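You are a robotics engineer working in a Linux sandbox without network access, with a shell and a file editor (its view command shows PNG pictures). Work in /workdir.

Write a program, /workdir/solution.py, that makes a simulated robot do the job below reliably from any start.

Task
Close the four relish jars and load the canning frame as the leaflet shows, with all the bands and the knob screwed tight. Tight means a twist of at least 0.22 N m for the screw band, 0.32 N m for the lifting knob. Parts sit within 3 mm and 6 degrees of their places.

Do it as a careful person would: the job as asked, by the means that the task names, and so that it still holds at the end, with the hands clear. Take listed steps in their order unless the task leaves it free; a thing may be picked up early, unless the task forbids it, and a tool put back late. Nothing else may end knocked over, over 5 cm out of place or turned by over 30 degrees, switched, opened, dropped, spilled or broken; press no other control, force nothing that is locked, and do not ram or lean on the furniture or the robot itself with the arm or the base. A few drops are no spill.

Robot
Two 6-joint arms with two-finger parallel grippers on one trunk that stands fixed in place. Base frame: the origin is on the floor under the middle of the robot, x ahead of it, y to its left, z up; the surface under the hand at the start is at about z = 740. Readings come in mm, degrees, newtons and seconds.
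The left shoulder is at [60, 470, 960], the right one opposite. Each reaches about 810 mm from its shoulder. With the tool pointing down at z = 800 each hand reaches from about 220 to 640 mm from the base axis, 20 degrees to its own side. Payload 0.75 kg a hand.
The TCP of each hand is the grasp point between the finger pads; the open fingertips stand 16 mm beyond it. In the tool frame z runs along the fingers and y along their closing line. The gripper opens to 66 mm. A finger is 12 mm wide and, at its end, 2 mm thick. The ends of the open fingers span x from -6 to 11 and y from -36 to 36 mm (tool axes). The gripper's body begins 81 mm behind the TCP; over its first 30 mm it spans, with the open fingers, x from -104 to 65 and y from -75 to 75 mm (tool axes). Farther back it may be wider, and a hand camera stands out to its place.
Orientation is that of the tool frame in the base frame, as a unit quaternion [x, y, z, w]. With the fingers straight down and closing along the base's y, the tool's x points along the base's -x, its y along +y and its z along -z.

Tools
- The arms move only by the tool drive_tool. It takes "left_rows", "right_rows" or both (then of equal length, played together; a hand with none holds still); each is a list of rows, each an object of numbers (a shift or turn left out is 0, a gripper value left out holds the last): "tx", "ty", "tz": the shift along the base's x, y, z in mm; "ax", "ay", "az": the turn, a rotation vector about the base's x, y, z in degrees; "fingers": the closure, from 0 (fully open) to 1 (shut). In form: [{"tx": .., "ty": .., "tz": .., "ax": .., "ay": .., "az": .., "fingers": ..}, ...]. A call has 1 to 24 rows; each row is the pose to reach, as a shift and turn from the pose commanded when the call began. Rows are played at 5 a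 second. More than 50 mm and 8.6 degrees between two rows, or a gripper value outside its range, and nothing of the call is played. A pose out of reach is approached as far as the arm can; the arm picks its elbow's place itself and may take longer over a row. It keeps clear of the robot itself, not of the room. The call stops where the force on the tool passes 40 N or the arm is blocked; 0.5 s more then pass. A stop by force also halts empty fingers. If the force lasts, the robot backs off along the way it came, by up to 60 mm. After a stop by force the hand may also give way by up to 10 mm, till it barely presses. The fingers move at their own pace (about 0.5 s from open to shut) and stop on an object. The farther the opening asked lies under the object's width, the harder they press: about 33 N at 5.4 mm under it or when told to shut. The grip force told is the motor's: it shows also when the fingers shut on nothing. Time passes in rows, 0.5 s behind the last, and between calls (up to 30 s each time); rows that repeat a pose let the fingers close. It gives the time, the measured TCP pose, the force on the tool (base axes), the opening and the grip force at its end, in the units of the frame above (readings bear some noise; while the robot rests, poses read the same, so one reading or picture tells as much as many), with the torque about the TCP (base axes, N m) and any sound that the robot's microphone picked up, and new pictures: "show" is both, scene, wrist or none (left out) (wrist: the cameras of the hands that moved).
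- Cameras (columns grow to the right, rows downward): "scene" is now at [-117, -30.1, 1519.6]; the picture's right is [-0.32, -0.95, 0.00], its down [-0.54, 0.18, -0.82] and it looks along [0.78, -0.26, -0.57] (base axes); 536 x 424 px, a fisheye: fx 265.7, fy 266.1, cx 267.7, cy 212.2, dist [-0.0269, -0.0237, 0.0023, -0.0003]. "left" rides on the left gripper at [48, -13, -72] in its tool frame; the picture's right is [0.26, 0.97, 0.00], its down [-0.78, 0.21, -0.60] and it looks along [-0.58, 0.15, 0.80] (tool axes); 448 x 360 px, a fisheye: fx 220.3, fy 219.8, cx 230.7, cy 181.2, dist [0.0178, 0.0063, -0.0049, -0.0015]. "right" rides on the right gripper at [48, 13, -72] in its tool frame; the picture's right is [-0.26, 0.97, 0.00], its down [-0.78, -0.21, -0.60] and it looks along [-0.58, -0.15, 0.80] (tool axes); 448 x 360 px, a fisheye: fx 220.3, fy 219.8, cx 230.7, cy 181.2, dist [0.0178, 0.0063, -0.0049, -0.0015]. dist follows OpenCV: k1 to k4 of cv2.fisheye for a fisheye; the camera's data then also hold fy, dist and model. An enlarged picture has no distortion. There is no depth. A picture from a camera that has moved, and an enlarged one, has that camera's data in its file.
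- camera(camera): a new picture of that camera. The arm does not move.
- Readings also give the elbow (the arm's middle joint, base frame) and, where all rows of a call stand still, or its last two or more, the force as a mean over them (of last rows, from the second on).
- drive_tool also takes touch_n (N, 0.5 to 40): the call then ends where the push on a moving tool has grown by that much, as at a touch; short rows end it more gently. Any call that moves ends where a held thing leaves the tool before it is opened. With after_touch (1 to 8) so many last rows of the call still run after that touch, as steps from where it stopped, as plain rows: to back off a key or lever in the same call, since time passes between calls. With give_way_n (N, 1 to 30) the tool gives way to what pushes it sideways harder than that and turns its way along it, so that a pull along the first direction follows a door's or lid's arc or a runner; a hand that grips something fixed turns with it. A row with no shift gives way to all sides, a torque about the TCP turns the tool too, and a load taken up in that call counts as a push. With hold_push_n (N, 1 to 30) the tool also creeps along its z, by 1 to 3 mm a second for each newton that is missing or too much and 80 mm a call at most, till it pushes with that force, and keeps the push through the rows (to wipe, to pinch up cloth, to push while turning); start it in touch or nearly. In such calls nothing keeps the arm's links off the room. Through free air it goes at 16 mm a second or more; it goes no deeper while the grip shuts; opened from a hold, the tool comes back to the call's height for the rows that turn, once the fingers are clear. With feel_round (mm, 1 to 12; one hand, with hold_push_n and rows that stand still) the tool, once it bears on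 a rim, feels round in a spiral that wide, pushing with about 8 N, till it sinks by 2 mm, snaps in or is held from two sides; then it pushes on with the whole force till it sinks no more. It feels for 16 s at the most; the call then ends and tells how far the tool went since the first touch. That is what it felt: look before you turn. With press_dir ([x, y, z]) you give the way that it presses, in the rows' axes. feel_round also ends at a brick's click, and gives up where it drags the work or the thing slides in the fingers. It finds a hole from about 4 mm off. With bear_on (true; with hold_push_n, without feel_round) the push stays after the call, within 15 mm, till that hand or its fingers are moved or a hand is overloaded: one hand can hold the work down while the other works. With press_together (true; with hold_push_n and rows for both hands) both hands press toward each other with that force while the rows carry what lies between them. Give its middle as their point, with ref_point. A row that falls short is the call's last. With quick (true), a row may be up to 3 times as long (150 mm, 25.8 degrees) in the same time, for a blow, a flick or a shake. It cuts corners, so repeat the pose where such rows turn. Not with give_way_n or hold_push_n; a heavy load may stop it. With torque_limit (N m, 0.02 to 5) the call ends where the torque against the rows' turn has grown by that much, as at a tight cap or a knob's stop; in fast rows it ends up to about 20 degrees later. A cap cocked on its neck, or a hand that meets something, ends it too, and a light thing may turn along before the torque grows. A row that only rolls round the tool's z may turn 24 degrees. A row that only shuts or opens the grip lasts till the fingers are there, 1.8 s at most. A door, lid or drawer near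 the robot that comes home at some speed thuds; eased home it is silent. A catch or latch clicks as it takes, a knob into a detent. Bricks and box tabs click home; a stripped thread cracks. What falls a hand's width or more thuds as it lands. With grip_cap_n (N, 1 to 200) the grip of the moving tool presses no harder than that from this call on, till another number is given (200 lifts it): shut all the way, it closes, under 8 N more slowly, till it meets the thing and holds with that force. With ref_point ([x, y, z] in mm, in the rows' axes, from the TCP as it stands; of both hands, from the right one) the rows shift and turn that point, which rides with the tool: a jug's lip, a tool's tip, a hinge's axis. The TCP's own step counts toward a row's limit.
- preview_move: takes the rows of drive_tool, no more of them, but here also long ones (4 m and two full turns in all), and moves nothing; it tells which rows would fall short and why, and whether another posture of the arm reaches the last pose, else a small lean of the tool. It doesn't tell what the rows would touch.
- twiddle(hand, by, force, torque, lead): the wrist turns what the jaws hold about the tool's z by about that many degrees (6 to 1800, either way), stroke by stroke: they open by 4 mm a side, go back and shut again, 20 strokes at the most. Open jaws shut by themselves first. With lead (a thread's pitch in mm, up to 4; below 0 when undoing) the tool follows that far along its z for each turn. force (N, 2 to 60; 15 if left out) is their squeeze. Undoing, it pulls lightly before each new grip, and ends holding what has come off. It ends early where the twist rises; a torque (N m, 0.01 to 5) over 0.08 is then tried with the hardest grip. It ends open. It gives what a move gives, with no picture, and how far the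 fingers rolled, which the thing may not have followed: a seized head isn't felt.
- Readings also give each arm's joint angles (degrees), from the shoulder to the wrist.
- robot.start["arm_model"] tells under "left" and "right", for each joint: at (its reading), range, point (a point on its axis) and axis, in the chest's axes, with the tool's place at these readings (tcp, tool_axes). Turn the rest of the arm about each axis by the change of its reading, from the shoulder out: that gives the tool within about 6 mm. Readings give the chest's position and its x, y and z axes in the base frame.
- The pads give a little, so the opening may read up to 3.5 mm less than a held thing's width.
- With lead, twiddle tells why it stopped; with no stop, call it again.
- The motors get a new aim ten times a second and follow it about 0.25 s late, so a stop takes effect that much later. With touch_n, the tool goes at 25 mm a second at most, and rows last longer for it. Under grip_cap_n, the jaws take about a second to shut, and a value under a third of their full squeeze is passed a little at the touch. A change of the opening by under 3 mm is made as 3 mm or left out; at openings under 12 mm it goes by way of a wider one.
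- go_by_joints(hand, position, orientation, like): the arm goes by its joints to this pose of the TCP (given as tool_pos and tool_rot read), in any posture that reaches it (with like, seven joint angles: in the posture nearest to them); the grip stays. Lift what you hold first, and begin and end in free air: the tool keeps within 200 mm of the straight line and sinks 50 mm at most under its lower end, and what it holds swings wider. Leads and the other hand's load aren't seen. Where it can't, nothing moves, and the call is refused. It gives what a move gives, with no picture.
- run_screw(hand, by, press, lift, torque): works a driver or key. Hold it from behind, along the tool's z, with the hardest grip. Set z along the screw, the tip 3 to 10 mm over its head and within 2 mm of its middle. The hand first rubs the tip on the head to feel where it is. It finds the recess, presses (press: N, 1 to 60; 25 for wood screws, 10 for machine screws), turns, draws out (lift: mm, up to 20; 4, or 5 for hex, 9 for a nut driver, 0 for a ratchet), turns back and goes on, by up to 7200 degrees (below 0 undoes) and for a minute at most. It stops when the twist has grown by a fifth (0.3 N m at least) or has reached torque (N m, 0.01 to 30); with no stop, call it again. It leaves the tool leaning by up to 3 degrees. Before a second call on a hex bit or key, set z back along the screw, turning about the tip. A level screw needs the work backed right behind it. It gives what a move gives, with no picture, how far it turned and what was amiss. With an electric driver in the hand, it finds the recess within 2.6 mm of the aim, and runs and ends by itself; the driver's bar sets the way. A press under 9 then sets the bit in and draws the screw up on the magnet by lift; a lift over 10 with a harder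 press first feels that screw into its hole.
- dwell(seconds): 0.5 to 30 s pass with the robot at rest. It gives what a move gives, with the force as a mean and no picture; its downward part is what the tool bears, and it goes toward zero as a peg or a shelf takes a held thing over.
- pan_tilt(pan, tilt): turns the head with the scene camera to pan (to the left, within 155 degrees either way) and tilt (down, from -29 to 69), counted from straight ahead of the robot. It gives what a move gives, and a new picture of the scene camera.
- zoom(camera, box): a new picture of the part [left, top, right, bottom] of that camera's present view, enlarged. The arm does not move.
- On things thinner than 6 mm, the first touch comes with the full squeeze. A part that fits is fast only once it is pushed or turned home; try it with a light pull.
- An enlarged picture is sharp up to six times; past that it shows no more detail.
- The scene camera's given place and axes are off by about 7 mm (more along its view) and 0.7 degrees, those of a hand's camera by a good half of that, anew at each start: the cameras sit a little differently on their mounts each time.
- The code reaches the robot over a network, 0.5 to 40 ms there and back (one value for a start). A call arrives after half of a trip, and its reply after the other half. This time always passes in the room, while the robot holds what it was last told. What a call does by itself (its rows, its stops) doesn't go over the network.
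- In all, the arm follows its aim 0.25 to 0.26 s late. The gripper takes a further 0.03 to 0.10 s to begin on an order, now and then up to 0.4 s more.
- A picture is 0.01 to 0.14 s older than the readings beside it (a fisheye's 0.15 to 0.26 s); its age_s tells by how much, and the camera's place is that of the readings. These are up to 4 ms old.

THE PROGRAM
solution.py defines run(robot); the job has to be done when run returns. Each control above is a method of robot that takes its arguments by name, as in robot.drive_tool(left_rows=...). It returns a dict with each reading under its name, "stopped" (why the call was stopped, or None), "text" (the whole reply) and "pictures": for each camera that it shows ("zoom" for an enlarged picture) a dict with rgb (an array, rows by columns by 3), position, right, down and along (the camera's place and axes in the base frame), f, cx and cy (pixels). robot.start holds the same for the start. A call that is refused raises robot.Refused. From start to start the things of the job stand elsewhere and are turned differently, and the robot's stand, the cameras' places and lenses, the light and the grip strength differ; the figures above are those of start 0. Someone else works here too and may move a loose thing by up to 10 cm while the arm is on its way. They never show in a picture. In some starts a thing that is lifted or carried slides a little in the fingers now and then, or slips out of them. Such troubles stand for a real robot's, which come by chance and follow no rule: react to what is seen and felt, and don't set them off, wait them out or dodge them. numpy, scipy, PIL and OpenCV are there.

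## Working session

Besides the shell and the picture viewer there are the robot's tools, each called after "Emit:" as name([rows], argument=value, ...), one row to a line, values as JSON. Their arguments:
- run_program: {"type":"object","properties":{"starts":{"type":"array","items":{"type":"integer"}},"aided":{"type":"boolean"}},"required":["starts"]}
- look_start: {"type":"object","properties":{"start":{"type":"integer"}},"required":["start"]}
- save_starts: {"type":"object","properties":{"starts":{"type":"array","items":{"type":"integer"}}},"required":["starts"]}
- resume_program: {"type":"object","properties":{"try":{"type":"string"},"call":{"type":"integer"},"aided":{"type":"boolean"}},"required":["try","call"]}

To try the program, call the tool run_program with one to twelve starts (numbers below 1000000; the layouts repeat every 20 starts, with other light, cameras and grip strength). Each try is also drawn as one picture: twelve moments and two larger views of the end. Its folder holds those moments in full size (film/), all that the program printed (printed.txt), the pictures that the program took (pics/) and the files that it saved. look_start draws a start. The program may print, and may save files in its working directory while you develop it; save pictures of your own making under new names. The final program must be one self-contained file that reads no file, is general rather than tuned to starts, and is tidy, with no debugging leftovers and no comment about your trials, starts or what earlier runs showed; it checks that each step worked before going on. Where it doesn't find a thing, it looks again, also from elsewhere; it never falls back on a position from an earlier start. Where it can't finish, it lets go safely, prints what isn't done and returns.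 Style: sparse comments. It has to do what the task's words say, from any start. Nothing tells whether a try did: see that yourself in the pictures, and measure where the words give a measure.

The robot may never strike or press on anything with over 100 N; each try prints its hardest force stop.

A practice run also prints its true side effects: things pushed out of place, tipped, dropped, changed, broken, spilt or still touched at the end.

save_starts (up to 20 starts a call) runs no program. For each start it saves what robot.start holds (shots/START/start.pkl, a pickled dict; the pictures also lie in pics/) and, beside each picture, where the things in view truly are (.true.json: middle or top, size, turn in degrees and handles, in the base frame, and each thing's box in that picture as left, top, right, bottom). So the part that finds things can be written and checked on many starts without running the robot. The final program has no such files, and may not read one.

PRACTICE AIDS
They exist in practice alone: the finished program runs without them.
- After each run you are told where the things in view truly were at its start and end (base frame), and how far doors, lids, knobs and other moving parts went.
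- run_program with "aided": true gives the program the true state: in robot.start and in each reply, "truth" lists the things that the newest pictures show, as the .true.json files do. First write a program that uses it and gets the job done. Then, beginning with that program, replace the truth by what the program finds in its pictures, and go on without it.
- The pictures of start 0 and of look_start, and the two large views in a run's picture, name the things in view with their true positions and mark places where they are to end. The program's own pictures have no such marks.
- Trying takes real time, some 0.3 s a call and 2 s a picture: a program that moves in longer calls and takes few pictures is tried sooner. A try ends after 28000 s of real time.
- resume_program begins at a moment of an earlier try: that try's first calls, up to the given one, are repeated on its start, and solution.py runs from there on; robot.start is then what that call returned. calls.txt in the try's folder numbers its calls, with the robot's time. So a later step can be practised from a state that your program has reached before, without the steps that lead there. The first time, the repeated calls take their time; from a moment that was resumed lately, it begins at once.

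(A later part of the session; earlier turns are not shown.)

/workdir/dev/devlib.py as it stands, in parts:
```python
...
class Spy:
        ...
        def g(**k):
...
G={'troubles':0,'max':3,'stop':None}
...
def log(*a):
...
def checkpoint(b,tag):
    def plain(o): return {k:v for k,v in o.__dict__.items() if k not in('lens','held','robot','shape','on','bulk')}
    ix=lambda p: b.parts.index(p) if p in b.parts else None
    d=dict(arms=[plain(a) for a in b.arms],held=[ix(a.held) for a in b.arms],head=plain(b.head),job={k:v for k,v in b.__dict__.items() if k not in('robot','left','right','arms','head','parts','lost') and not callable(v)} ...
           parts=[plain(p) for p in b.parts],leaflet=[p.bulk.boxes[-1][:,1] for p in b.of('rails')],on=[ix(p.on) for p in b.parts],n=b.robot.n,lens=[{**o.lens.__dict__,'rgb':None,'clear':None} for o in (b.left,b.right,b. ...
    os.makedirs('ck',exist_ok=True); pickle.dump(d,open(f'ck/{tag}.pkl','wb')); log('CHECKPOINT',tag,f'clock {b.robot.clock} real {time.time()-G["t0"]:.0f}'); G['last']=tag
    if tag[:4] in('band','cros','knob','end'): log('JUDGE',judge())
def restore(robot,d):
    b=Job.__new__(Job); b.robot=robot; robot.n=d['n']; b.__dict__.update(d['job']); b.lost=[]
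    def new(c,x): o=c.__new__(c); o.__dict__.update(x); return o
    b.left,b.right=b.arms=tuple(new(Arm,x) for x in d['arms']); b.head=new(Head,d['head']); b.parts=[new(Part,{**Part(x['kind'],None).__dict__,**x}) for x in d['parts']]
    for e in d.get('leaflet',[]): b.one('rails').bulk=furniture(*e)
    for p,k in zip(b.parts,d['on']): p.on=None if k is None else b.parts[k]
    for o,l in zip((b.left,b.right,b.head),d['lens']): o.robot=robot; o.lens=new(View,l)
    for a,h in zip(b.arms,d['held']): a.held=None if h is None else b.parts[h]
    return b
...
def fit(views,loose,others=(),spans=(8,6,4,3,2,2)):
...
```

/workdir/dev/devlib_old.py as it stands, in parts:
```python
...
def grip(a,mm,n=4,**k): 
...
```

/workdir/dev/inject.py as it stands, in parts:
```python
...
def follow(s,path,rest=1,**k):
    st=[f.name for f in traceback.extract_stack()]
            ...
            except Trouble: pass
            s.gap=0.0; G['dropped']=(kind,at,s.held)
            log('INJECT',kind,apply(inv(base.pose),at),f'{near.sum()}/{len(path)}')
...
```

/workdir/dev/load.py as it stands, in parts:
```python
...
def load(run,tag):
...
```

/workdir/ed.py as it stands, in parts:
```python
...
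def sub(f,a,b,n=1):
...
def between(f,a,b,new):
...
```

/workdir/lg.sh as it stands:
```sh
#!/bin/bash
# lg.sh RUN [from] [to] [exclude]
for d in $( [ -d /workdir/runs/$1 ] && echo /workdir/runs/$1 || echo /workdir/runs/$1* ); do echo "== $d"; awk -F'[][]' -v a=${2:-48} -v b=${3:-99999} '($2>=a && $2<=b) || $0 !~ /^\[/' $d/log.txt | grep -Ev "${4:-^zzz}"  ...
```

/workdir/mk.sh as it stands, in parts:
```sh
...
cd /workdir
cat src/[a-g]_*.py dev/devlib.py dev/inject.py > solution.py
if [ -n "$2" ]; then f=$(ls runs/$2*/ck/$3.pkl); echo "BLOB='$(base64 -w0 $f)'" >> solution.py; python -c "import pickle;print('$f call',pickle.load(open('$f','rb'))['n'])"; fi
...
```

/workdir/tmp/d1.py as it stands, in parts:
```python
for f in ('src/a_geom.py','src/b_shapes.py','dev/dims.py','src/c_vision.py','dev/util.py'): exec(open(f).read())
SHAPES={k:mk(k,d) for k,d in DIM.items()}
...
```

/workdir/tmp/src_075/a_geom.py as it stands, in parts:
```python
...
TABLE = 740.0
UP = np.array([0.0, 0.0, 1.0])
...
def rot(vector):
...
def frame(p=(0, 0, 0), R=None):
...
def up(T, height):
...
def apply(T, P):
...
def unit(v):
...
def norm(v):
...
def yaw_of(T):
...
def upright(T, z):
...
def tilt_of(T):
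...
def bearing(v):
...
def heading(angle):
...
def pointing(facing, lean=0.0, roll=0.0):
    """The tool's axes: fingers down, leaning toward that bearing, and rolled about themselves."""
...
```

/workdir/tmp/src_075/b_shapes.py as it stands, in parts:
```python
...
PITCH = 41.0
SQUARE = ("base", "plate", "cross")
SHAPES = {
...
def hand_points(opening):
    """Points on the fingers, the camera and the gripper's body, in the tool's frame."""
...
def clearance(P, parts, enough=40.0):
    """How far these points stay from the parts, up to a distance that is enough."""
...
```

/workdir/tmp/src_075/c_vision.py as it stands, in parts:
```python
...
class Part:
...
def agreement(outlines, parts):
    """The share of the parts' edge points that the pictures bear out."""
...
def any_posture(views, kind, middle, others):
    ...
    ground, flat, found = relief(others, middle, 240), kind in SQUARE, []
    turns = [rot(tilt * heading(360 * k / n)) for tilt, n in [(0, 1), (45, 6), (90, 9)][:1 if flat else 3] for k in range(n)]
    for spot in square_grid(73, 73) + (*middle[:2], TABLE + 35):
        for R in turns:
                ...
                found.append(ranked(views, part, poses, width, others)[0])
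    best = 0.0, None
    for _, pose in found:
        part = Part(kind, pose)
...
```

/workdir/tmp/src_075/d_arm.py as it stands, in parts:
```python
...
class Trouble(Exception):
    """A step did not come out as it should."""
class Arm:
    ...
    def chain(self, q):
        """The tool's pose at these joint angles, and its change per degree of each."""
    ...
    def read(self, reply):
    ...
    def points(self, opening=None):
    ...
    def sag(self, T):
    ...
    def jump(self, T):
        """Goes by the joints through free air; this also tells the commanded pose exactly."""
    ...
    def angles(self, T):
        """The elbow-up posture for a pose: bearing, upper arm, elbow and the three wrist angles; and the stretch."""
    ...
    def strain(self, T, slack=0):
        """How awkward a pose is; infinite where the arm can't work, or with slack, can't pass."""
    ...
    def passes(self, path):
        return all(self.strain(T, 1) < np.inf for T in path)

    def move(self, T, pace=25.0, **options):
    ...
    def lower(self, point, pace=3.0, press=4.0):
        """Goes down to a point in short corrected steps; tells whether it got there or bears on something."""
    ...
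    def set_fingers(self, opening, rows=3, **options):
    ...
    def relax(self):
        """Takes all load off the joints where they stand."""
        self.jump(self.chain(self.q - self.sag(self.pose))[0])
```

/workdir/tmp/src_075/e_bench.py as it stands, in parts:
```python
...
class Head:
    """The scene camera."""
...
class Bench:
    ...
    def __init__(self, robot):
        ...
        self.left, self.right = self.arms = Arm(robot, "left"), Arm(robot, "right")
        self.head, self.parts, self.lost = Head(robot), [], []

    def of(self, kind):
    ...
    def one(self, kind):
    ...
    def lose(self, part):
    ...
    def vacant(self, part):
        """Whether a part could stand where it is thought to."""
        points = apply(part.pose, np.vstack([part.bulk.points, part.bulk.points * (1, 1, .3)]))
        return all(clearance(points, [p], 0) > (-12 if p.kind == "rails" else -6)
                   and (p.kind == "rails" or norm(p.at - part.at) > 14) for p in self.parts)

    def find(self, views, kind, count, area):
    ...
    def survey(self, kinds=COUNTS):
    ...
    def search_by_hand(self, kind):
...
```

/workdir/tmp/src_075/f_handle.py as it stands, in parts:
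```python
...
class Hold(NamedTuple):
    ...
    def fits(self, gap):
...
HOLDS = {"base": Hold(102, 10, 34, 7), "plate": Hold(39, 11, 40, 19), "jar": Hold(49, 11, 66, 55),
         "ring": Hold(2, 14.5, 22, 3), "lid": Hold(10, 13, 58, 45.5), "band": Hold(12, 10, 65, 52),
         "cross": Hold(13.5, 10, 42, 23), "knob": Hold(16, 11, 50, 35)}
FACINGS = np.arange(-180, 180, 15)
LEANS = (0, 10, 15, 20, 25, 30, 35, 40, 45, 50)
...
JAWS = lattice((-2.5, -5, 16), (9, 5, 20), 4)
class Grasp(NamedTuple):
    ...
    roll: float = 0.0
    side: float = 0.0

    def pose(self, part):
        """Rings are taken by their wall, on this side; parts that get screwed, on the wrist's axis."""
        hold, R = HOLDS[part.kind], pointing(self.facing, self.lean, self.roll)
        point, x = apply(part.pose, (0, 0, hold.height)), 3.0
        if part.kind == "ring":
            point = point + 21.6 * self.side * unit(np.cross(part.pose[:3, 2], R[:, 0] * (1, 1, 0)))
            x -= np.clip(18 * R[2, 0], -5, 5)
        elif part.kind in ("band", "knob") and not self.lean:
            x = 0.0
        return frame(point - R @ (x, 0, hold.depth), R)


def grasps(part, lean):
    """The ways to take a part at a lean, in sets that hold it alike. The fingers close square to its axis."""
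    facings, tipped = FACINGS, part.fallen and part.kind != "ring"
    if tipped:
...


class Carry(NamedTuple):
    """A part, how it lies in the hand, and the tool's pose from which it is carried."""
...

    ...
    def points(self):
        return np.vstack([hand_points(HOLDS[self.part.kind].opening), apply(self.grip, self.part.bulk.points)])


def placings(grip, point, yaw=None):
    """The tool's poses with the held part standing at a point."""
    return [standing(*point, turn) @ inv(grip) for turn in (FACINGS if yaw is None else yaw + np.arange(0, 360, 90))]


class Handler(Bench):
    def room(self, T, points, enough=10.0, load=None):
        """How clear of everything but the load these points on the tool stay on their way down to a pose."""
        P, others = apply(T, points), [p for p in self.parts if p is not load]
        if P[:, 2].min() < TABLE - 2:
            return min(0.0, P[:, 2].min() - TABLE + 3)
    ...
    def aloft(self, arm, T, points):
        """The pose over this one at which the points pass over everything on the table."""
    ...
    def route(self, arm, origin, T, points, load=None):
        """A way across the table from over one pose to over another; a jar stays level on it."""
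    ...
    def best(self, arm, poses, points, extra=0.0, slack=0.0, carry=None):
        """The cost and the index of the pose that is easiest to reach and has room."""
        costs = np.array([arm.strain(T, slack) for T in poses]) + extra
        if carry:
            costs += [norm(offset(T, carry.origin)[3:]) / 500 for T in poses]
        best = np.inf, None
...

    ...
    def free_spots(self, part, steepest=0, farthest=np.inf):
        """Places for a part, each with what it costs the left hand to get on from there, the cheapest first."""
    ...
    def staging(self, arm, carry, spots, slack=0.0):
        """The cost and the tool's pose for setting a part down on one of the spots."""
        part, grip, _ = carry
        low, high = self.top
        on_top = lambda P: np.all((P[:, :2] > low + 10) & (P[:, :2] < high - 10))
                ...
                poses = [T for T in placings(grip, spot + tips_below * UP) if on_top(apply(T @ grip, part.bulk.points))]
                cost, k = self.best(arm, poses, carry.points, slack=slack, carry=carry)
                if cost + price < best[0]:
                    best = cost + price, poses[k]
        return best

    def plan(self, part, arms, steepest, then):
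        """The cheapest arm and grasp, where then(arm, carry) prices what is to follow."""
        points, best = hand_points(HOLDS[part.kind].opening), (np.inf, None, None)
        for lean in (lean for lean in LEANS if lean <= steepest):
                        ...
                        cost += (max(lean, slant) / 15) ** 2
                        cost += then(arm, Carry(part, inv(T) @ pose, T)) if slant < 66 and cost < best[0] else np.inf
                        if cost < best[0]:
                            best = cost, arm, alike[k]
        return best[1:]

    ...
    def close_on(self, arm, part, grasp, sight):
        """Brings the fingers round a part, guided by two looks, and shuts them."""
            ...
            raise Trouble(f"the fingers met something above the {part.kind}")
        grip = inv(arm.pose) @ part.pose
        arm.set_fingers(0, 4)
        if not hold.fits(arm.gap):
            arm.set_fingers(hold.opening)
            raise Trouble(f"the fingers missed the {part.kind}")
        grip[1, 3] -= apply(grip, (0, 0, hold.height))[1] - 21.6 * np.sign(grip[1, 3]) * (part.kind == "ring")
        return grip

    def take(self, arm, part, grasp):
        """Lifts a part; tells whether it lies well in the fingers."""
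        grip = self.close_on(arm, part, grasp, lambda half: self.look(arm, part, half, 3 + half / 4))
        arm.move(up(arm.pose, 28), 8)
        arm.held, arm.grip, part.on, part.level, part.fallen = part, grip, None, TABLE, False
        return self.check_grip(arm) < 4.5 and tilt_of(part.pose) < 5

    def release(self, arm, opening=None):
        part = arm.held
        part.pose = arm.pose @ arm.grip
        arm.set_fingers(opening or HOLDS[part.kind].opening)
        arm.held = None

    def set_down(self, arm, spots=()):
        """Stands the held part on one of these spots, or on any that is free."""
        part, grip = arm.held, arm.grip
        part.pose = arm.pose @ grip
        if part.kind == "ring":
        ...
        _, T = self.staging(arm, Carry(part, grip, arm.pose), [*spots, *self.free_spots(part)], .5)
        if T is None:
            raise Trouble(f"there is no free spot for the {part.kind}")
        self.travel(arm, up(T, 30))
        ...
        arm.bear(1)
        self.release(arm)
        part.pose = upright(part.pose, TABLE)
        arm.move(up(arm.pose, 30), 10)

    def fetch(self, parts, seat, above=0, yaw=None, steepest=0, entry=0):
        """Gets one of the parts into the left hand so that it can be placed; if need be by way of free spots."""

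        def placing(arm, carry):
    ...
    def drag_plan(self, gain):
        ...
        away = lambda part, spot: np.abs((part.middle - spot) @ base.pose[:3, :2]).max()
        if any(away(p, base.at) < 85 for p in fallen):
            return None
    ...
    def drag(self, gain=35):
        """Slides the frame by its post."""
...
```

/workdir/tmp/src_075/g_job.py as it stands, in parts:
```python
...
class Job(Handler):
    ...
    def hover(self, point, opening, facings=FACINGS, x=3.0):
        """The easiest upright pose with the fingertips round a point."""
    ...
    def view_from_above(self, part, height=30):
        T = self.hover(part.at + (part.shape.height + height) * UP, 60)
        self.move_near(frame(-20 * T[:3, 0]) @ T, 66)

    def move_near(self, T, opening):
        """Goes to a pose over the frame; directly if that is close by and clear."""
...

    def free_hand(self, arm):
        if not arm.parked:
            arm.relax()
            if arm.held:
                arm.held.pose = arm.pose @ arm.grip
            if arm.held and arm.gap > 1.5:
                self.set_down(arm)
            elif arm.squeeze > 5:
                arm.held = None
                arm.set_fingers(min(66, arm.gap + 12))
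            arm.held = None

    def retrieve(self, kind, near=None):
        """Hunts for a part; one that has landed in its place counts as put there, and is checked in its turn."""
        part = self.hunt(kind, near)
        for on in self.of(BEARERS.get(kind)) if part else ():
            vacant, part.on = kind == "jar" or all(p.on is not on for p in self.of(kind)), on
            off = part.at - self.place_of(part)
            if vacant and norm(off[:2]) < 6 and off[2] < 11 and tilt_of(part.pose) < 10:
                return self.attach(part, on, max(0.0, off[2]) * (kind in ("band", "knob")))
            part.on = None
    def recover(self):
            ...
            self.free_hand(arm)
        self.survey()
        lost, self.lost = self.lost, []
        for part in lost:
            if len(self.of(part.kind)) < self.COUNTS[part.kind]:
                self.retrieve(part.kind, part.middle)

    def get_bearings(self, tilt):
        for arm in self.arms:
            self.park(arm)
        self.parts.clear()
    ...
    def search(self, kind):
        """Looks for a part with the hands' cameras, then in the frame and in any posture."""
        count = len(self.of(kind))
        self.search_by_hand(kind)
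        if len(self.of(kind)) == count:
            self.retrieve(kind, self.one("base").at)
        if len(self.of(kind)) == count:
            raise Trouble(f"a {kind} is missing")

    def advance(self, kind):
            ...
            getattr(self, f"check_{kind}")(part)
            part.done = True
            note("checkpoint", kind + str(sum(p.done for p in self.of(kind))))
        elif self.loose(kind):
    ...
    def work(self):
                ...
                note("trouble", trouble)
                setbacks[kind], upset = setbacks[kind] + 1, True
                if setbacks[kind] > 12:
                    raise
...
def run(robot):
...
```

```bash
cd /workdir; cat > tmp/r1.py <<'E'
exec(open('dev/load.py').read())
j=load('075_start112','end'); arm=j.left
ring=[p for p in j.of('ring') if p.on and not p.done][0]
print('rails',j.one('rails').at,j.one('rails').bulk.boxes[3],ring.at, arm.pose[:3,3])
T=j.hover(ring.at+34*UP,60); T2=frame(-20*T[:3,0])@T
for X in (T,T2,j.aloft(arm,T2,arm.points(66))):
    print(X[:3,3],yaw_of(X),arm.angles(X),arm.strain(X,1),clearance(apply(X,hand_points(66)),j.of('rails')))
j=load('075_start100','end'); arm=j.left; part=arm.held
print(arm.grip.round(2),arm.pose.round(2)); c=Carry(part,arm.grip,arm.pose)
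print('tips',-apply(inv(arm.grip),c.points)[:,2].min(), 'slant',180-tilt_of(arm.grip))
sp=j.free_spots(part); print(len(sp),j.staging(arm,c,sp,.5))
X=j.aloft(arm,arm.pose,c.points); print(arm.angles(arm.pose),arm.angles(X),arm.strain(X,1),clearance(apply(X,c.points),j.of('rails')),clearance(apply(arm.pose,c.points),j.of('rails')))
for pr,s in sp[:6]:
    print(round(pr,1),s,[ (round(arm.strain(T,.5),1), round(j.room(T,c.points,load=part),1), j.route(arm,arm.pose,T,c.points,part) is not None) for T in placings(arm.grip,s) if arm.strain(T,.5)<9])
E
python tmp/r1.py
```

```text
rails [327.8  52.  740. ] [[ 294.  -299.1    0. ]
 [ 400.   138.9   52. ]] [548.3 329.3 818. ] [ 420.6  386.1 1013.8]
[551.2 328.6 868. ] 0.0 (array([-16.1,  48. ,  60.8,   0. ,  71.2,  -1.1]), 522.3954030480127) 1.594375876401924e-05 17.355647518217552
[570.5 323.4 868. ] 0.0 (array([-16. ,  52.3,  53.1,   0. ,  74.7,  -1. ]), 541.9765780982377) 1.3839470107205274e-05 -1.9607171118162796
[570.5 323.4 904. ] 0.0 (array([-16. ,  50.4,  49.4,   0. ,  80.2,  -1. ]), 550.2782217090415) 1.3839470107205218e-05 -1.9631178353311043
[[ -0.3  -0.3   0.9 -38.9]
 [ -0.7   0.7   0.   -0.1]
 [ -0.6  -0.6  -0.5  34.5]
 [  0.    0.    0.    1. ]] [[ -0.1  -1.   -0.  515.9]
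 [ -1.    0.1  -0.2 267.2]
 [  0.2   0.   -1.  836.3]
 [  0.    0.    0.    1. ]]
tips 5.962211164313075 slant 60.361614741217664
123 (inf, None)
(array([ -20.3,   46.6,   70.4,  -10.6,   60.9, -100.6]), 494.89251443116643) (array([ -20.3,   39.3,   60.2,   -9.4,   78.2, -103.9]), 524.0667148531809) 0.5065416285990811 40.0 40.0
1.1 [513.  461.2 740. ] [(np.float64(2.1), np.float64(-3.0), True), (np.float64(1.4), np.float64(-3.0), False), (np.float64(1.0), np.float64(-3.0), False), (np.float64(0.8), np.float64(-3.0), False), (np.float64(1.1), np.float64(-3.0), False), (np.float64(0.9), np.float64(-3.0), False), (np.float64(0.8), np.float64(-3.0), True), (np.float64(1.1), np.float64(-3.0), True), (np.float64(1.5), np.float64(-3.0), True), (np.float64(2.1), np.float64(-3.0), True)]
1.2 [547.7 461.2 740. ] [(np.float64(2.0), np.float64(-3.0), True), (np.float64(1.4), np.float64(-3.0), False), (np.float64(1.1), np.float64(-3.0), False), (np.float64(1.1), np.float64(-3.0), False), (np.float64(1.0), np.float64(-3.0), True), (np.float64(1.1), np.float64(-3.0), True), (np.float64(1.5), np.float64(-3.0), True), (np.float64(2.1), np.float64(-3.0), True)]
1.2 [582.5 461.2 740. ] [(np.float64(2.0), np.float64(-3.0), True), (np.float64(1.4), np.float64(-3.0), False), (np.float64(1.1), np.float64(-3.0), False), (np.float64(1.1), np.float64(-3.0), True), (np.float64(1.5), np.float64(-3.0), True), (np.float64(2.0), np.float64(-3.0), True)]
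1.5 [530.4 443.4 740. ] [(np.float64(1.9), np.float64(-3.0), True), (np.float64(1.4), np.float64(-3.0), False), (np.float64(1.0), np.float64(-3.0), False), (np.float64(0.8), np.float64(-3.0), False), (np.float64(2.0), np.float64(-3.0), False), (np.float64(0.9), np.float64(-3.0), True), (np.float64(1.1), np.float64(-3.0), True), (np.float64(1.6), np.float64(-3.0), True), (np.float64(2.3), np.float64(-3.0), True)]
1.6 [495.6 443.4 740. ] [(np.float64(1.9), np.float64(-3.0), False), (np.float64(1.3), np.float64(-3.0), False), (np.float64(1.0), np.float64(-3.0), False), (np.float64(0.7), np.float64(-3.0), False), (np.float64(0.5), np.float64(-3.0), False), (np.float64(0.6), np.float64(-3.0), False), (np.float64(0.8), np.float64(-3.0), True), (np.float64(1.1), np.float64(-3.0), True), (np.float64(1.6), np.float64(-3.0), True), (np.float64(2.3), np.float64(-3.0), True)]
1.6 [565.1 443.4 740. ] [(np.float64(2.8), np.float64(-3.0), True), (np.float64(1.9), np.float64(-3.0), False), (np.float64(1.4), np.float64(-3.0), False), (np.float64(1.1), np.float64(-3.0), False), (np.float64(1.8), np.float64(-3.0), True), (np.float64(1.2), np.float64(-3.0), True), (np.float64(1.5), np.float64(-3.0), True), (np.float64(2.2), np.float64(-3.0), True)]
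```

```bash
cd /workdir; python - <<'E'
import re,glob,collections,numpy as np
S=collections.defaultdict(list)
for f in glob.glob('runs/07[45]*/log.txt')+glob.glob('runs/068*/log.txt'):
    L=open(f).read().split('\n'); run=f.split('/')[1]
    for i,l in enumerate(L):
        m=re.match(r'\[(\d+)\] fetch (\w+)',l)
        if m:
            k=m[2]; sh=[float(x[1]) for x in (re.match(r'\[\d+\] measure %s ([\d.]+)'%k,y) for y in L[i+1:i+3]) if x]
            if len(sh)==2: S[k].append((max(sh),min(sh),run[4:],m[1]))
for k,v in S.items():
    v.sort(); a=np.array([x[0] for x in v]); print(k,len(v),np.percentile(a,[1,5,25,50]).round(2),[x for x in v if 'start111' not in x[2] and 'start114' not in x[2]][:6])
D=collections.Counter()
for f in sorted(glob.glob('runs/06[4-9]*/log.txt')+glob.glob('runs/07[245]*/log.txt')):
    for l in open(f):
        if 'TROUBLE' in l and 'left the tool' in l: D[re.search(r"\['(\w+)",l)[1]+('/drag' if "'drag'" in l else '/bring' if "'bring'" in l else '/other')]+=1
print(D,len(glob.glob('runs/06[4-9]*/log.txt')+glob.glob('runs/07[245]*/log.txt')))
E
./lg.sh 075_start107 1835 1960 'JUDGE|^ |home|turn' | cut -c1-170 | head -30
```

```text
plate 49 [0.78 0.8  0.85 0.9 ] [(0.77, 0.75, 'start43', '82'), (0.8, 0.75, 'start20', '78'), (0.8, 0.75, 'start58', '76'), (0.8, 0.77, 'start35', '80'), (0.82, 0.8, 'start64', '62'), (0.83, 0.77, 'start100', '77')]
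jar 267 [0.74 0.79 0.85 0.88] [(0.52, 0.52, 'start38', '477'), (0.69, 0.68, 'start115', '227'), (0.74, 0.65, 'start58', '230'), (0.74, 0.73, 'start31', '257'), (0.77, 0.73, 'start56', '226'), (0.77, 0.75, 'start105', '219')]
ring 229 [0.49 0.96 0.99 0.99] [(0.5, 0.22, 'start105', '596'), (0.6, 0.21, 'start105', '607'), (0.64, 0.22, 'start105', '562'), (0.94, 0.93, 'start57', '554'), (0.95, 0.95, 'start103', '629'), (0.96, 0.95, 'start103', '480')]
lid 221 [0.87 0.94 0.99 1.  ] [(0.84, 0.76, 'start28', '732'), (0.86, 0.86, 'start44', '684'), (0.86, 0.86, 'start44', '917'), (0.9, 0.82, 'start39', '836'), (0.91, 0.89, 'start39', '671'), (0.92, 0.91, 'start39', '752')]
band 234 [0.53 0.71 0.84 0.87] [(0.77, 0.76, 'start57', '1420'), (0.79, 0.0, 'start63', '1608'), (0.79, 0.78, 'start103', '1364'), (0.8, 0.77, 'start57', '1256'), (0.8, 0.79, 'start35', '1282'), (0.81, 0.72, 'start35', '995')]
cross 78 [0.75 0.78 0.83 0.86] [(0.75, 0.73, 'start43', '1549'), (0.75, 0.73, 'start58', '1532'), (0.76, 0.74, 'start57', '1613'), (0.77, 0.74, 'start22', '1438'), (0.78, 0.76, 'start107', '1681'), (0.78, 0.77, 'start43', '1576')]
knob 76 [0.58 0.64 0.69 0.74] [(0.57, 0.57, 'start64', '1652'), (0.59, 0.58, 'start44', '1775'), (0.63, 0.57, 'start44', '1830'), (0.64, 0.61, 'start39', '1630'), (0.64, 0.63, 'start30', '1529'), (0.65, 0.65, 'start64', '1701')]
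Counter({'place_ring/bring': 4, 'place_jar/bring': 4, 'place_ring/other': 4, 'place_cross/other': 3, 'set_down/other': 2, 'place_plate/bring': 2, 'place_cross/bring': 2, 'place_jar/drag': 2, 'place_lid/other': 1, 'place_lid/bring': 1, 'place_knob/bring': 1}) 54
== /workdir/runs/075_start107
[1835] INJECT knob [-100.9 -9.8 71.5] 12/48
[1835] TROUBLE injected drop ['place_knob', 'bring', 'sight_from', 'travel', 'follow']
[1841] set down knob [-0.6 0.7 3. ] [-9.6 -1.3 23.6]
[1852] stock [1, 4, 4, 1, 4, 1, 4, 1]
[1852] fetch knob [382.8 524.8 740. ] left True G(15,0,0,0)
[1855] m knob 0.67 [1.5 0.8 -4.5 1. ] 
[1857] m knob 0.69 [0.4 -0.1 -5.1 -0.3] 
[1862] at grasp knob G(15,0,0,0) [-1.8 -0.4 -1.5] [-2.5 -0.4 1.7]
[1865] grip knob 0.69 [0.2 0.9 -4.9 0. ] [-2.4 0.8 30.4]
[1865] grip knob 0.69 [0.4 1. -5.3 -0. ] [-2.6 0.8 30.7]
[1873] set down knob [1.3 0.5 -4.9] [-3.4 0.6 12.2]
[1877] fetch knob [406.1 524.1 740. ] left True G(15,0,0,0)
[1879] m knob 0.64 [0.2 -0.2 -4.9 0.1] 
[1881] m knob 0.69 [0.3 -0. -4.9 -0.2] 
[1886] at grasp knob G(15,0,0,0) [1.2 -0.1 0.3] [0.4 -0.2 1.8]
[1888] TROUBLE the fingers missed the knob ['place_knob', 'fetch', 'take', 'close_on']
[1895] stock [1, 4, 4, 1, 4, 1, 4, 1]
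[1895] fetch knob [396.8 528.6 740. ] left True G(15,0,0,0)
[1898] m knob 0.66 [1.7 1.1 -5. -0.8] 
[1900] m knob 0.68 [0.5 -0. -5.1 0.3] 
[1906] at grasp knob G(15,0,0,0) [-1.1 -0.4 -1. ] [-1.5 0.3 1.1]
[1909] grip knob 0.71 [-0.3 0.8 -4.1 0. ] [-1.2 0.9 30.1]
[1909] grip knob 0.68 [-0. 1. -4.6 -0. ] [-1.5 1. 30.6]
[1911] grip knob 0.72 [-0.7 0.6 -0.6 0. ] [-2.1 0.5 30.7]
[1911] grip knob 0.72 [-0.7 0.6 -0.6 0. ] [-2.1 0.5 30.7]
[1912] m base 0.71 [-0. 0.1 0.7 0.1] err [2. 2.8 0.7] yaw 0.1 | held 0.85 [-0. -0. -0.3] 
[1914] m base 0.66 [0.5 -0.4 0.4 0.1] err [2.3 2.4 0.4] yaw 0.1 | held 0.87 [-0. -0.3 0.2] 
[1918] CHECKPOINT knob clock 2488.9 real 3870
[1923] knob down [1. 0.6 3.7] [-0.1 0.1 15.4]
```

```bash
cd /workdir; cat ed.py; cat src/a_geom.py | sed -n 1,125p
```

```text
import glob
def sub(f,a,b,n=1):
    f=glob.glob(f'/workdir/src/{f}_*.py')[0] if len(f)==1 else f
    s=open(f).read(); assert a in s,(f,a); open(f,'w').write(s.replace(a,b,n))
def between(f,a,b,new):
    f=glob.glob(f'/workdir/src/{f}_*.py')[0] if len(f)==1 else f
    s=open(f).read(); i=s.index(a); j=s.index(b,i+1) if b else len(s); open(f,'w').write(s[:i]+new+s[j:])
from collections import Counter
from contextlib import suppress
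from functools import lru_cache
from itertools import islice
from typing import NamedTuple

import cv2
import numpy as np
from numpy.linalg import inv
from scipy.optimize import least_squares
from scipy.sparse import csr_matrix
from scipy.sparse.csgraph import dijkstra
from scipy.spatial import KDTree
from scipy.spatial.transform import Rotation

TABLE = 740.0
UP = np.array([0.0, 0.0, 1.0])


# ---------------------------------------------------------------- geometry

def rot(vector):
    return cv2.Rodrigues(np.radians(np.array(vector, float)))[0]


def rotvec(R):
    return np.degrees(Rotation.from_matrix(R).as_rotvec())


def frame(p=(0, 0, 0), R=None):
    T = np.eye(4)
    T[:3, 3] = p
    if R is not None:
        T[:3, :3] = R
    return T


def standing(x, y, z=TABLE, yaw=0.0):
    return frame((x, y, z), rot((0, 0, yaw)))


def up(T, height):
    return frame(T[:3, 3] + height * UP, T[:3, :3])


def apply(T, P):
    return np.asarray(P, float) @ T[:3, :3].T + T[:3, 3]


def placed(poses, P):
    """Each point in each pose."""
    return np.moveaxis(poses[:, :3, :3] @ P.T + poses[:, :3, 3:], 2, 0)


def unit(v):
    return v / np.maximum(np.linalg.norm(v, axis=-1, keepdims=True), 1e-9)


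def norm(v):
    return float(np.linalg.norm(v))


def nudged(T, step):
    """The frame shifted (mm) and turned about its origin (degrees), in outer axes."""
    return frame(T[:3, 3] + step[:3], rot(step[3:]) @ T[:3, :3])


def offset(T, origin):
    return np.r_[T[:3, 3] - origin[:3, 3], rotvec(T[:3, :3] @ origin[:3, :3].T)]


def yaw_of(T):
    return float(np.degrees(np.arctan2(T[1, 0] - T[0, 1], T[0, 0] + T[1, 1])))


def upright(T, z):
    return standing(T[0, 3], T[1, 3], z, yaw_of(T))


def tilt_of(T):
    return float(np.degrees(np.arccos(np.clip(T[2, 2], -1, 1))))


def wrap(angle, period=360.0):
    return (angle + period / 2) % period - period / 2


def bearing(v):
    return float(np.degrees(np.arctan2(v[1], v[0])))


def heading(angle):
    return np.array([np.cos(np.radians(angle)), np.sin(np.radians(angle)), 0.0])


def line(start, end, shift, turn):
    """Poses from just after start up to end, in steps no longer than these."""
    way = offset(end, start)
    n = int(max(1, np.ceil(norm(way[:3]) / shift), np.ceil(norm(way[3:]) / turn)))
    return [nudged(start, way * k / n) for k in range(1, n + 1)]


def mileage(points):
    return np.r_[0, np.cumsum(np.linalg.norm(np.diff(points, axis=0), axis=1))]


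def roundabout(points):
    """How much longer a line of points is than a straight one."""
    return mileage(points)[-1] - norm(points[-1] - points[0])


def resampled(points, n):
    """So many points at even steps along a line of points, from just after its start."""
    covered = mileage(points)
    return np.transpose([np.interp(np.arange(1, n + 1) / n * covered[-1], covered, c) for c in points.T])


def pointing(facing, lean=0.0, roll=0.0):
    """The tool's axes: fingers down, leaning toward that bearing, and rolled about themselves."""
    return rot((0, 0, facing)) @ rot((0, 180 - lean, 0)) @ rot((0, 0, roll))


def camera_pose(picture):
    axes = np.array([picture["right"], picture["down"], picture["along"]]).T
    return frame(picture["position"], Rotation.from_matrix(axes).as_matrix())
```

```bash
cd /workdir; grep -n "SQUARE =" src/*.py; python - <<'E'
from ed import *
import re
s=open('src/b_shapes.py').read(); line=[l for l in s.split('\n') if l.startswith('SQUARE =')][0]
sub('b',line,line+'\nTUMBLING = ("lid", "band", "knob")')

# arm
sub('d','''        return all(self.strain(T, 1) < np.inf for T in path)
''','''        """Whether each pose is within reach, and the wrist need not roll through its stop between two."""
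        if any(self.strain(T, 1) == np.inf for T in path):
            return False
        return len(path) < 2 or np.abs(np.diff([self.angles(T)[0][5] for T in path])).max() < 200
''')
sub('d','''        """Takes all load off the joints where they stand."""
        self.jump(self.chain(self.q - self.sag(self.pose))[0])''','''        """Takes all load off the joints where they stand, and the wrist off its stop."""
        q = self.q - self.sag(self.pose)
        self.jump(self.chain(np.r_[q[:5], np.clip(q[5], -166, 166)])[0])''')

# vision
sub('c','''    turns = [rot(tilt * heading(360 * k / n)) for tilt, n in [(0, 1), (45, 6), (90, 9)][:1 if flat else 3] for k in range(n)]
''','''    tilts = [(0, 1), (45, 6), (90, 9), (135, 6), (180, 1)][:1 if flat else 5 if kind in TUMBLING else 3]
    turns = [rot(tilt * heading(360 * k / n)) for tilt, n in tilts for k in range(n)]
''')
between('c','''    best = 0.0, None
    for _, pose in found:''',None,'''    parts = [Part(kind, pose) for _, pose in found]
    if kind in TUMBLING:
        parts += [Part(kind, p.pose @ frame(FLIP[kind] * UP, rot((180, 0, 0)))) for p in parts[:2]]
    best = -1.0, 0.0, None
    for part in parts:
        outlines, _ = fit(views, {part: (part.pose, (5, 5, 5, 6, 6, 6))}, others, (10, 8, 6, 4, 3, 3, 2, 2))
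        share = agreement(outlines, [part]) * min(1, sum(map(len, outlines)) / 120)
        P = apply(part.pose, part.bulk.points)
        merit = share - .01 * min(10, abs(np.min(P[:, 2] - ground(P))))
        if merit > best[0] and all(norm(part.middle - p.middle) > 18 for p in others if p.kind == kind):
            best = merit, share, part
    return best[1:]
''')
sub('c','FLIP[kind]','2 * TUMBLING[kind]')
sub('b','TUMBLING = ("lid", "band", "knob")','''# Parts that may land upside down, and the height about which they then look much the same.
TUMBLING = {"lid": 9.0, "band": 9.5, "knob": 15.7}''')

# bench
sub('e','self.head, self.parts, self.lost = Head(robot), [], []','''self.head, self.parts, self.lost, self.decoys = Head(robot), [], [], []
        self.unrest, self.dice = 0, np.random.default_rng(0)''')
sub('e','''        points = apply(part.pose, np.vstack([part.bulk.points, part.bulk.points * (1, 1, .3)]))
''','''        points = apply(part.pose, np.vstack([part.bulk.points, part.bulk.points * (1, 1, .3)]))
        if any(p.kind == part.kind and norm(p.at - part.at) < 8 for p in self.decoys):
            return False
''')

# handling
sub('f','''    side: float = 0.0

    def pose(self, part):
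        """Rings are taken by their wall, on this side; parts that get screwed, on the wrist's axis."""
        hold, R = HOLDS[part.kind], pointing(self.facing, self.lean, self.roll)
        point, x = apply(part.pose, (0, 0, hold.height)), 3.0
        if part.kind == "ring":
            point = point + 21.6 * self.side * unit(np.cross(part.pose[:3, 2], R[:, 0] * (1, 1, 0)))
            x -= np.clip(18 * R[2, 0], -5, 5)
        elif part.kind in ("band", "knob") and not self.lean:
            x = 0.0
        return frame(point - R @ (x, 0, hold.depth), R)
''','''    around: float = 0.0

    def point(self, part):
        """What comes between the pads. A ring is taken by its wall, so far round from the fingers' facing."""
        point, axis = apply(part.pose, (0, 0, HOLDS[part.kind].height)), part.pose[:3, 2]
        wall = rot((self.around - 90) * axis) @ unit(np.cross(axis, heading(self.facing)))
        return point + 21.6 * wall * (part.kind == "ring")

    def pose(self, part):
        """Parts that get screwed are held on the wrist's axis."""
        R, x = pointing(self.facing, self.lean, self.roll), 3.0
        if part.kind == "ring":
            x -= np.clip(18 * R[2, 0], -5, 5)
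        elif part.kind in ("band", "knob") and not self.lean:
            x = 0.0
        T = frame(self.point(part) - R @ (x, 0, HOLDS[part.kind].depth), R)
        return up(T, part.fallen * max(0, TABLE + 1 - apply(T, [(-2.5, 0, 16), (9, 0, 16)])[:, 2].min()))
''')
between('f','''    facings, tipped = FACINGS, part.fallen''','class Carry','''    axis, rolls, facings = part.pose[:3, 2], (0, 180) if lean else (0,), FACINGS
    if part.kind == "ring" and axis[2] < .64:
        return [[Grasp(bearing(axis) + 90 * side + skew, lean, roll, 90 * side + turn)
                 for side in (1, -1) for skew in (0, -12, 12) for turn in (-70, -35, 35, 70)] for roll in rolls]
    tipped = part.fallen and part.kind != "ring" and abs(axis[2]) < .995
    if tipped:
        facings = [f for f in FACINGS + bearing(axis) if abs(heading(f + 90) @ axis) < .09]
    sets = [[Grasp(facing, lean, roll, around) for facing in facings]
            for roll in rolls for around in ((-90, 90) if part.kind == "ring" else (0,))]
    return [[g] for alike in sets for g in alike] if tipped or part.kind in SQUARE else sets


''')
sub('f','''apply(self.grip, self.part.bulk.points)])

''','''apply(self.grip, self.part.bulk.points)])

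    @property
    def stance(self):
        """The frame in the hand that is set down level: the part's own, unless the hand would have to lean too far."""
        pose = self.origin @ self.grip
        if self.part.kind == "ring" and tilt_of(pose) < 35:
            return inv(self.origin) @ upright(pose, pose[2, 3])
        if tilt_of(self.grip) > 110:
            return self.grip
        return frame(self.grip[:3, 3], rot(130 * unit(np.cross(UP, self.grip[:3, 2]))))

''')
sub('f','''        costs = np.array([arm.strain(T, slack) for T in poses]) + extra
''','''        costs = np.array([arm.strain(T, slack) for T in poses]) + extra
        costs += np.clip(self.unrest - 1, 0, 3) * self.dice.random(len(poses))
''')
sub('f','''        """The cost and the index of the pose that is easiest to reach and has room."""''','''        """The cost and the index of the pose that is easiest to reach and has room; after setbacks the choice varies."""''')
between('f','''        part, grip, _ = carry
        low, high = self.top''','''                cost, k = self.best(arm, poses, carry.points''','''        (part, grip, _), stance, (low, high) = carry, carry.stance, self.top
        on_top = lambda P: np.all((P[:, :2] > low + 10) & (P[:, :2] < high - 10))
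        best, lowest = (np.inf, None), apply(inv(stance), carry.points)[:, 2].min()
        fall = apply(inv(stance) @ grip, part.bulk.points)[:, 2].min() - lowest
        for price, spot in spots if fall < 5 + 20 * slack else ():
            if price < best[0] and norm((spot - arm.shoulder)[:2]) < 590 + 200 * norm(stance[2, :2]):
                poses = [T for T in placings(stance, spot - lowest * UP) if on_top(apply(T @ grip, part.bulk.points))]
''')
between('f','''        points, best = hand_points(HOLDS[part.kind].opening), (np.inf, None, None)''','''                    if cost + price < best[0]:
                        T = poses[k]''','''        hold, best = HOLDS[part.kind], (np.inf, None, None)
        most_slant = 142 if part.kind in TUMBLING else 66

        def hampered(T):
            on_rail = part.kind == "ring" and clearance(apply(T, JAWS), self.of("rails"), 1) < .5
            return 3 * on_rail + 10 * (part.fallen and self.room(T, hand_points(hold.gap + 5), load=part) < 1.5)

        for lean in (lean for lean in LEANS if lean <= steepest):
            price = (lean / 15) ** 2
            for arm in arms:
                for alike in grasps(part, lean) if price < best[0] else ():
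                    poses = [g.pose(part) for g in alike]
                    cost, k = self.best(arm, poses, hand_points(hold.opening), [hampered(T) for T in poses])
''')
sub('f','''                        cost += then(arm, Carry(part, inv(T) @ pose, T)) if slant < 66 and cost < best[0] else np.inf
                        if cost < best[0]:
                            best = cost, arm, alike[k]
''','''                        if slant < most_slant and cost < best[0]:
                            cost += then(arm, Carry(part, inv(T) @ pose, T))
                            best = min(best, (cost, arm, alike[k]), key=lambda choice: choice[0])
''')
sub('f','''        grip = inv(arm.pose) @ part.pose
        arm.set_fingers(0, 4)
        if not hold.fits(arm.gap):''','''        grip = inv(arm.pose) @ part.pose
        grip[1, 3] -= apply(inv(arm.pose), grasp.point(part))[1]
        arm.set_fingers(0, 4)
        if not (hold.fits(arm.gap) or part.fallen and 0 < arm.gap - hold.gap < 3.5):''')
sub('f','''        grip[1, 3] -= apply(grip, (0, 0, hold.height))[1] - 21.6 * np.sign(grip[1, 3]) * (part.kind == "ring")
''','')
sub('f','''        grip = self.close_on(arm, part, grasp, lambda half: self.look(arm, part, half, 3 + half / 4))
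''','''        try:
            grip = self.close_on(arm, part, grasp, lambda half: self.look(arm, part, half, 3 + half / 4))
        except Trouble:
            self.lose(part)
            self.decoys.append(part)
            raise
''')
between('f','''        part, grip = arm.held, arm.grip
        part.pose = arm.pose @ grip''','''        if T is None:
            raise Trouble(f"there is no free spot''','''        part = arm.held
        part.pose = arm.pose @ arm.grip
        _, T = self.staging(arm, Carry(part, arm.grip, arm.pose), [*spots, *self.free_spots(part)], .5)
''')
sub('f','''        self.release(arm)
        part.pose = upright(part.pose, TABLE)
        arm.move(up(arm.pose, 30), 10)
''','''        self.release(arm)
        part.fallen, part.pose = tilt_of(part.pose) > 60, upright(part.pose, TABLE)
        arm.move(up(arm.pose, 30), 10)
        if part.fallen:
            self.lose(part)
            raise Trouble(f"the {part.kind} had to be set down on its side")
''')
sub('f','''        if any(away(p, base.at) < 85 for p in fallen):''','''        if any(away(p, base.at) < 85 for p in fallen) or any(p.on for p in self.of("cross")):''')

# job
sub('g','''        T = self.hover(part.at + (part.shape.height + height) * UP, 60)
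        self.move_near(frame(-20 * T[:3, 0]) @ T, 66)''','''        self.move_near(self.hover(part.at + (part.shape.height + height) * UP, 66, x=23), 66)''')
between('g','    def free_hand(self, arm):','    def retrieve(','''    def free_hand(self, arm):
        """Sets down what a hand holds, on a free spot or else just below; what it has dropped counts as lost."""
        if arm.parked:
            return
        arm.relax()
        if arm.held and arm.gap > 1.5:
            with suppress(Trouble):
                self.set_down(arm)
        if arm.held:
            part, arm.held.pose = arm.held, arm.pose @ arm.grip
            if arm.gap > 1.5:
                with suppress(Trouble):
                    arm.lower(arm.at * (1, 1, 0) + TABLE * UP, 3, 2.5)
                self.release(arm)
            arm.held, part.fallen = None, part.kind in TUMBLING
            self.lose(part)
        elif arm.squeeze > 5:
            arm.set_fingers(min(66, arm.gap + 12))

''')
sub('g','''        self.survey()
        lost, self.lost = self.lost, []
''','''        self.survey([kind for kind in self.COUNTS if not any(p.fallen and p.kind == kind for p in self.lost)])
        lost, self.lost = self.lost, []
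''')
sub('g','''                self.retrieve(part.kind, part.middle)

''','''                self.retrieve(part.kind, part.middle)
        if any(ring.on for ring in self.of("ring")):
            self.drag(30)

''')
sub('g','''        """Looks for a part with the hands' cameras, then in the frame and in any posture."""
        count = len(self.of(kind))
        self.search_by_hand(kind)
        if len(self.of(kind)) == count:
            self.retrieve(kind, self.one("base").at)
        if len(self.of(kind)) == count:
            raise Trouble(f"a {kind} is missing")
''','''        """Looks for a part with the head, in the frame and in any posture, and with the hands' cameras."""
        count = len(self.of(kind))
        for look in self.survey, lambda: self.retrieve(kind, self.one("base").at), lambda: self.search_by_hand(kind):
            look()
            if len(self.of(kind)) > count:
                return
        self.decoys.clear()
        raise Trouble(f"a {kind} is missing")
''')
sub('g','''            part.done = True
''','''            part.done, self.unrest = True, 0
''')
sub('g','''                setbacks[kind], upset = setbacks[kind] + 1, True
''','''                setbacks[kind], self.unrest, upset = setbacks[kind] + 1, self.unrest + 1, True
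''')
# dev
sub('dev/inject.py',"s.gap=0.0; G['dropped']","s.set_fingers(0,4); G['dropped']")
sub('dev/devlib.py',"'parts','lost')","'parts','lost','decoys','dice')")
sub('dev/devlib.py',"b.__dict__.update(d['job']); b.lost=[]","b.unrest=0; b.__dict__.update(d['job']); b.lost=[]; b.decoys=[]; b.dice=np.random.default_rng(0)")
E
grep -n "side" src/f_handle.py src/g_job.py | grep -v "arm.side\|aside"; grep -n "side" lg.sh
```

```text
src/b_shapes.py:112:SQUARE = ("base", "plate", "cross")
src/f_handle.py:53:        return [[Grasp(bearing(axis) + 90 * side + skew, lean, roll, 90 * side + turn)
src/f_handle.py:54:                 for side in (1, -1) for skew in (0, -12, 12) for turn in (-70, -35, 35, 70)] for roll in rolls]
src/f_handle.py:268:        """Pictures of what lies round a point, taken from above on three sides of it."""
src/f_handle.py:378:            raise Trouble(f"the {part.kind} had to be set down on its side")
src/g_job.py:20:        """Where the underside of a part belongs."""
src/g_job.py:229:        """Hooks the ring's far side over the jar's lip and lets the near side down."""
src/g_job.py:235:        side = np.sign(arm.grip[1, 3])
src/g_job.py:237:        poses = [T @ frame(R=rot((10 * side, 0, 0))) for T in placings(level, seat() + 15 * UP)]
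src/g_job.py:242:        far = side * unit(R[:, 1] * (1, 1, 0))
src/g_job.py:380:    def twist_band(self, band, side):
src/g_job.py:386:                arm.load(31.5 * UP + (k > 1) * (7 * side * y + x * np.clip(arm.force @ x, -5, 5)), .6, 3.5 * (k > 3), .5)
3:for d in $( [ -d /workdir/runs/$1 ] && echo /workdir/runs/$1 || echo /workdir/runs/$1* ); do echo "== $d"; awk -F'[][]' -v a=${2:-48} -v b=${3:-99999} '($2>=a && $2<=b) || $0 !~ /^\[/' $d/log.txt | grep -Ev "${4:-^zzz}" | sed -E 's/Grasp\(facing=(np.int64\()?(-?[0-9]+)\)?, lean=([0-9.]+), roll=([0-9.-]+), side=([0-9.-]+)\)/G(\2,\3,\4,\5)/; s/  +/ /g; s/\[ /[/g; s/measure/m/; s/ tilt 0\/0//g' | cut -c1-190; done
```

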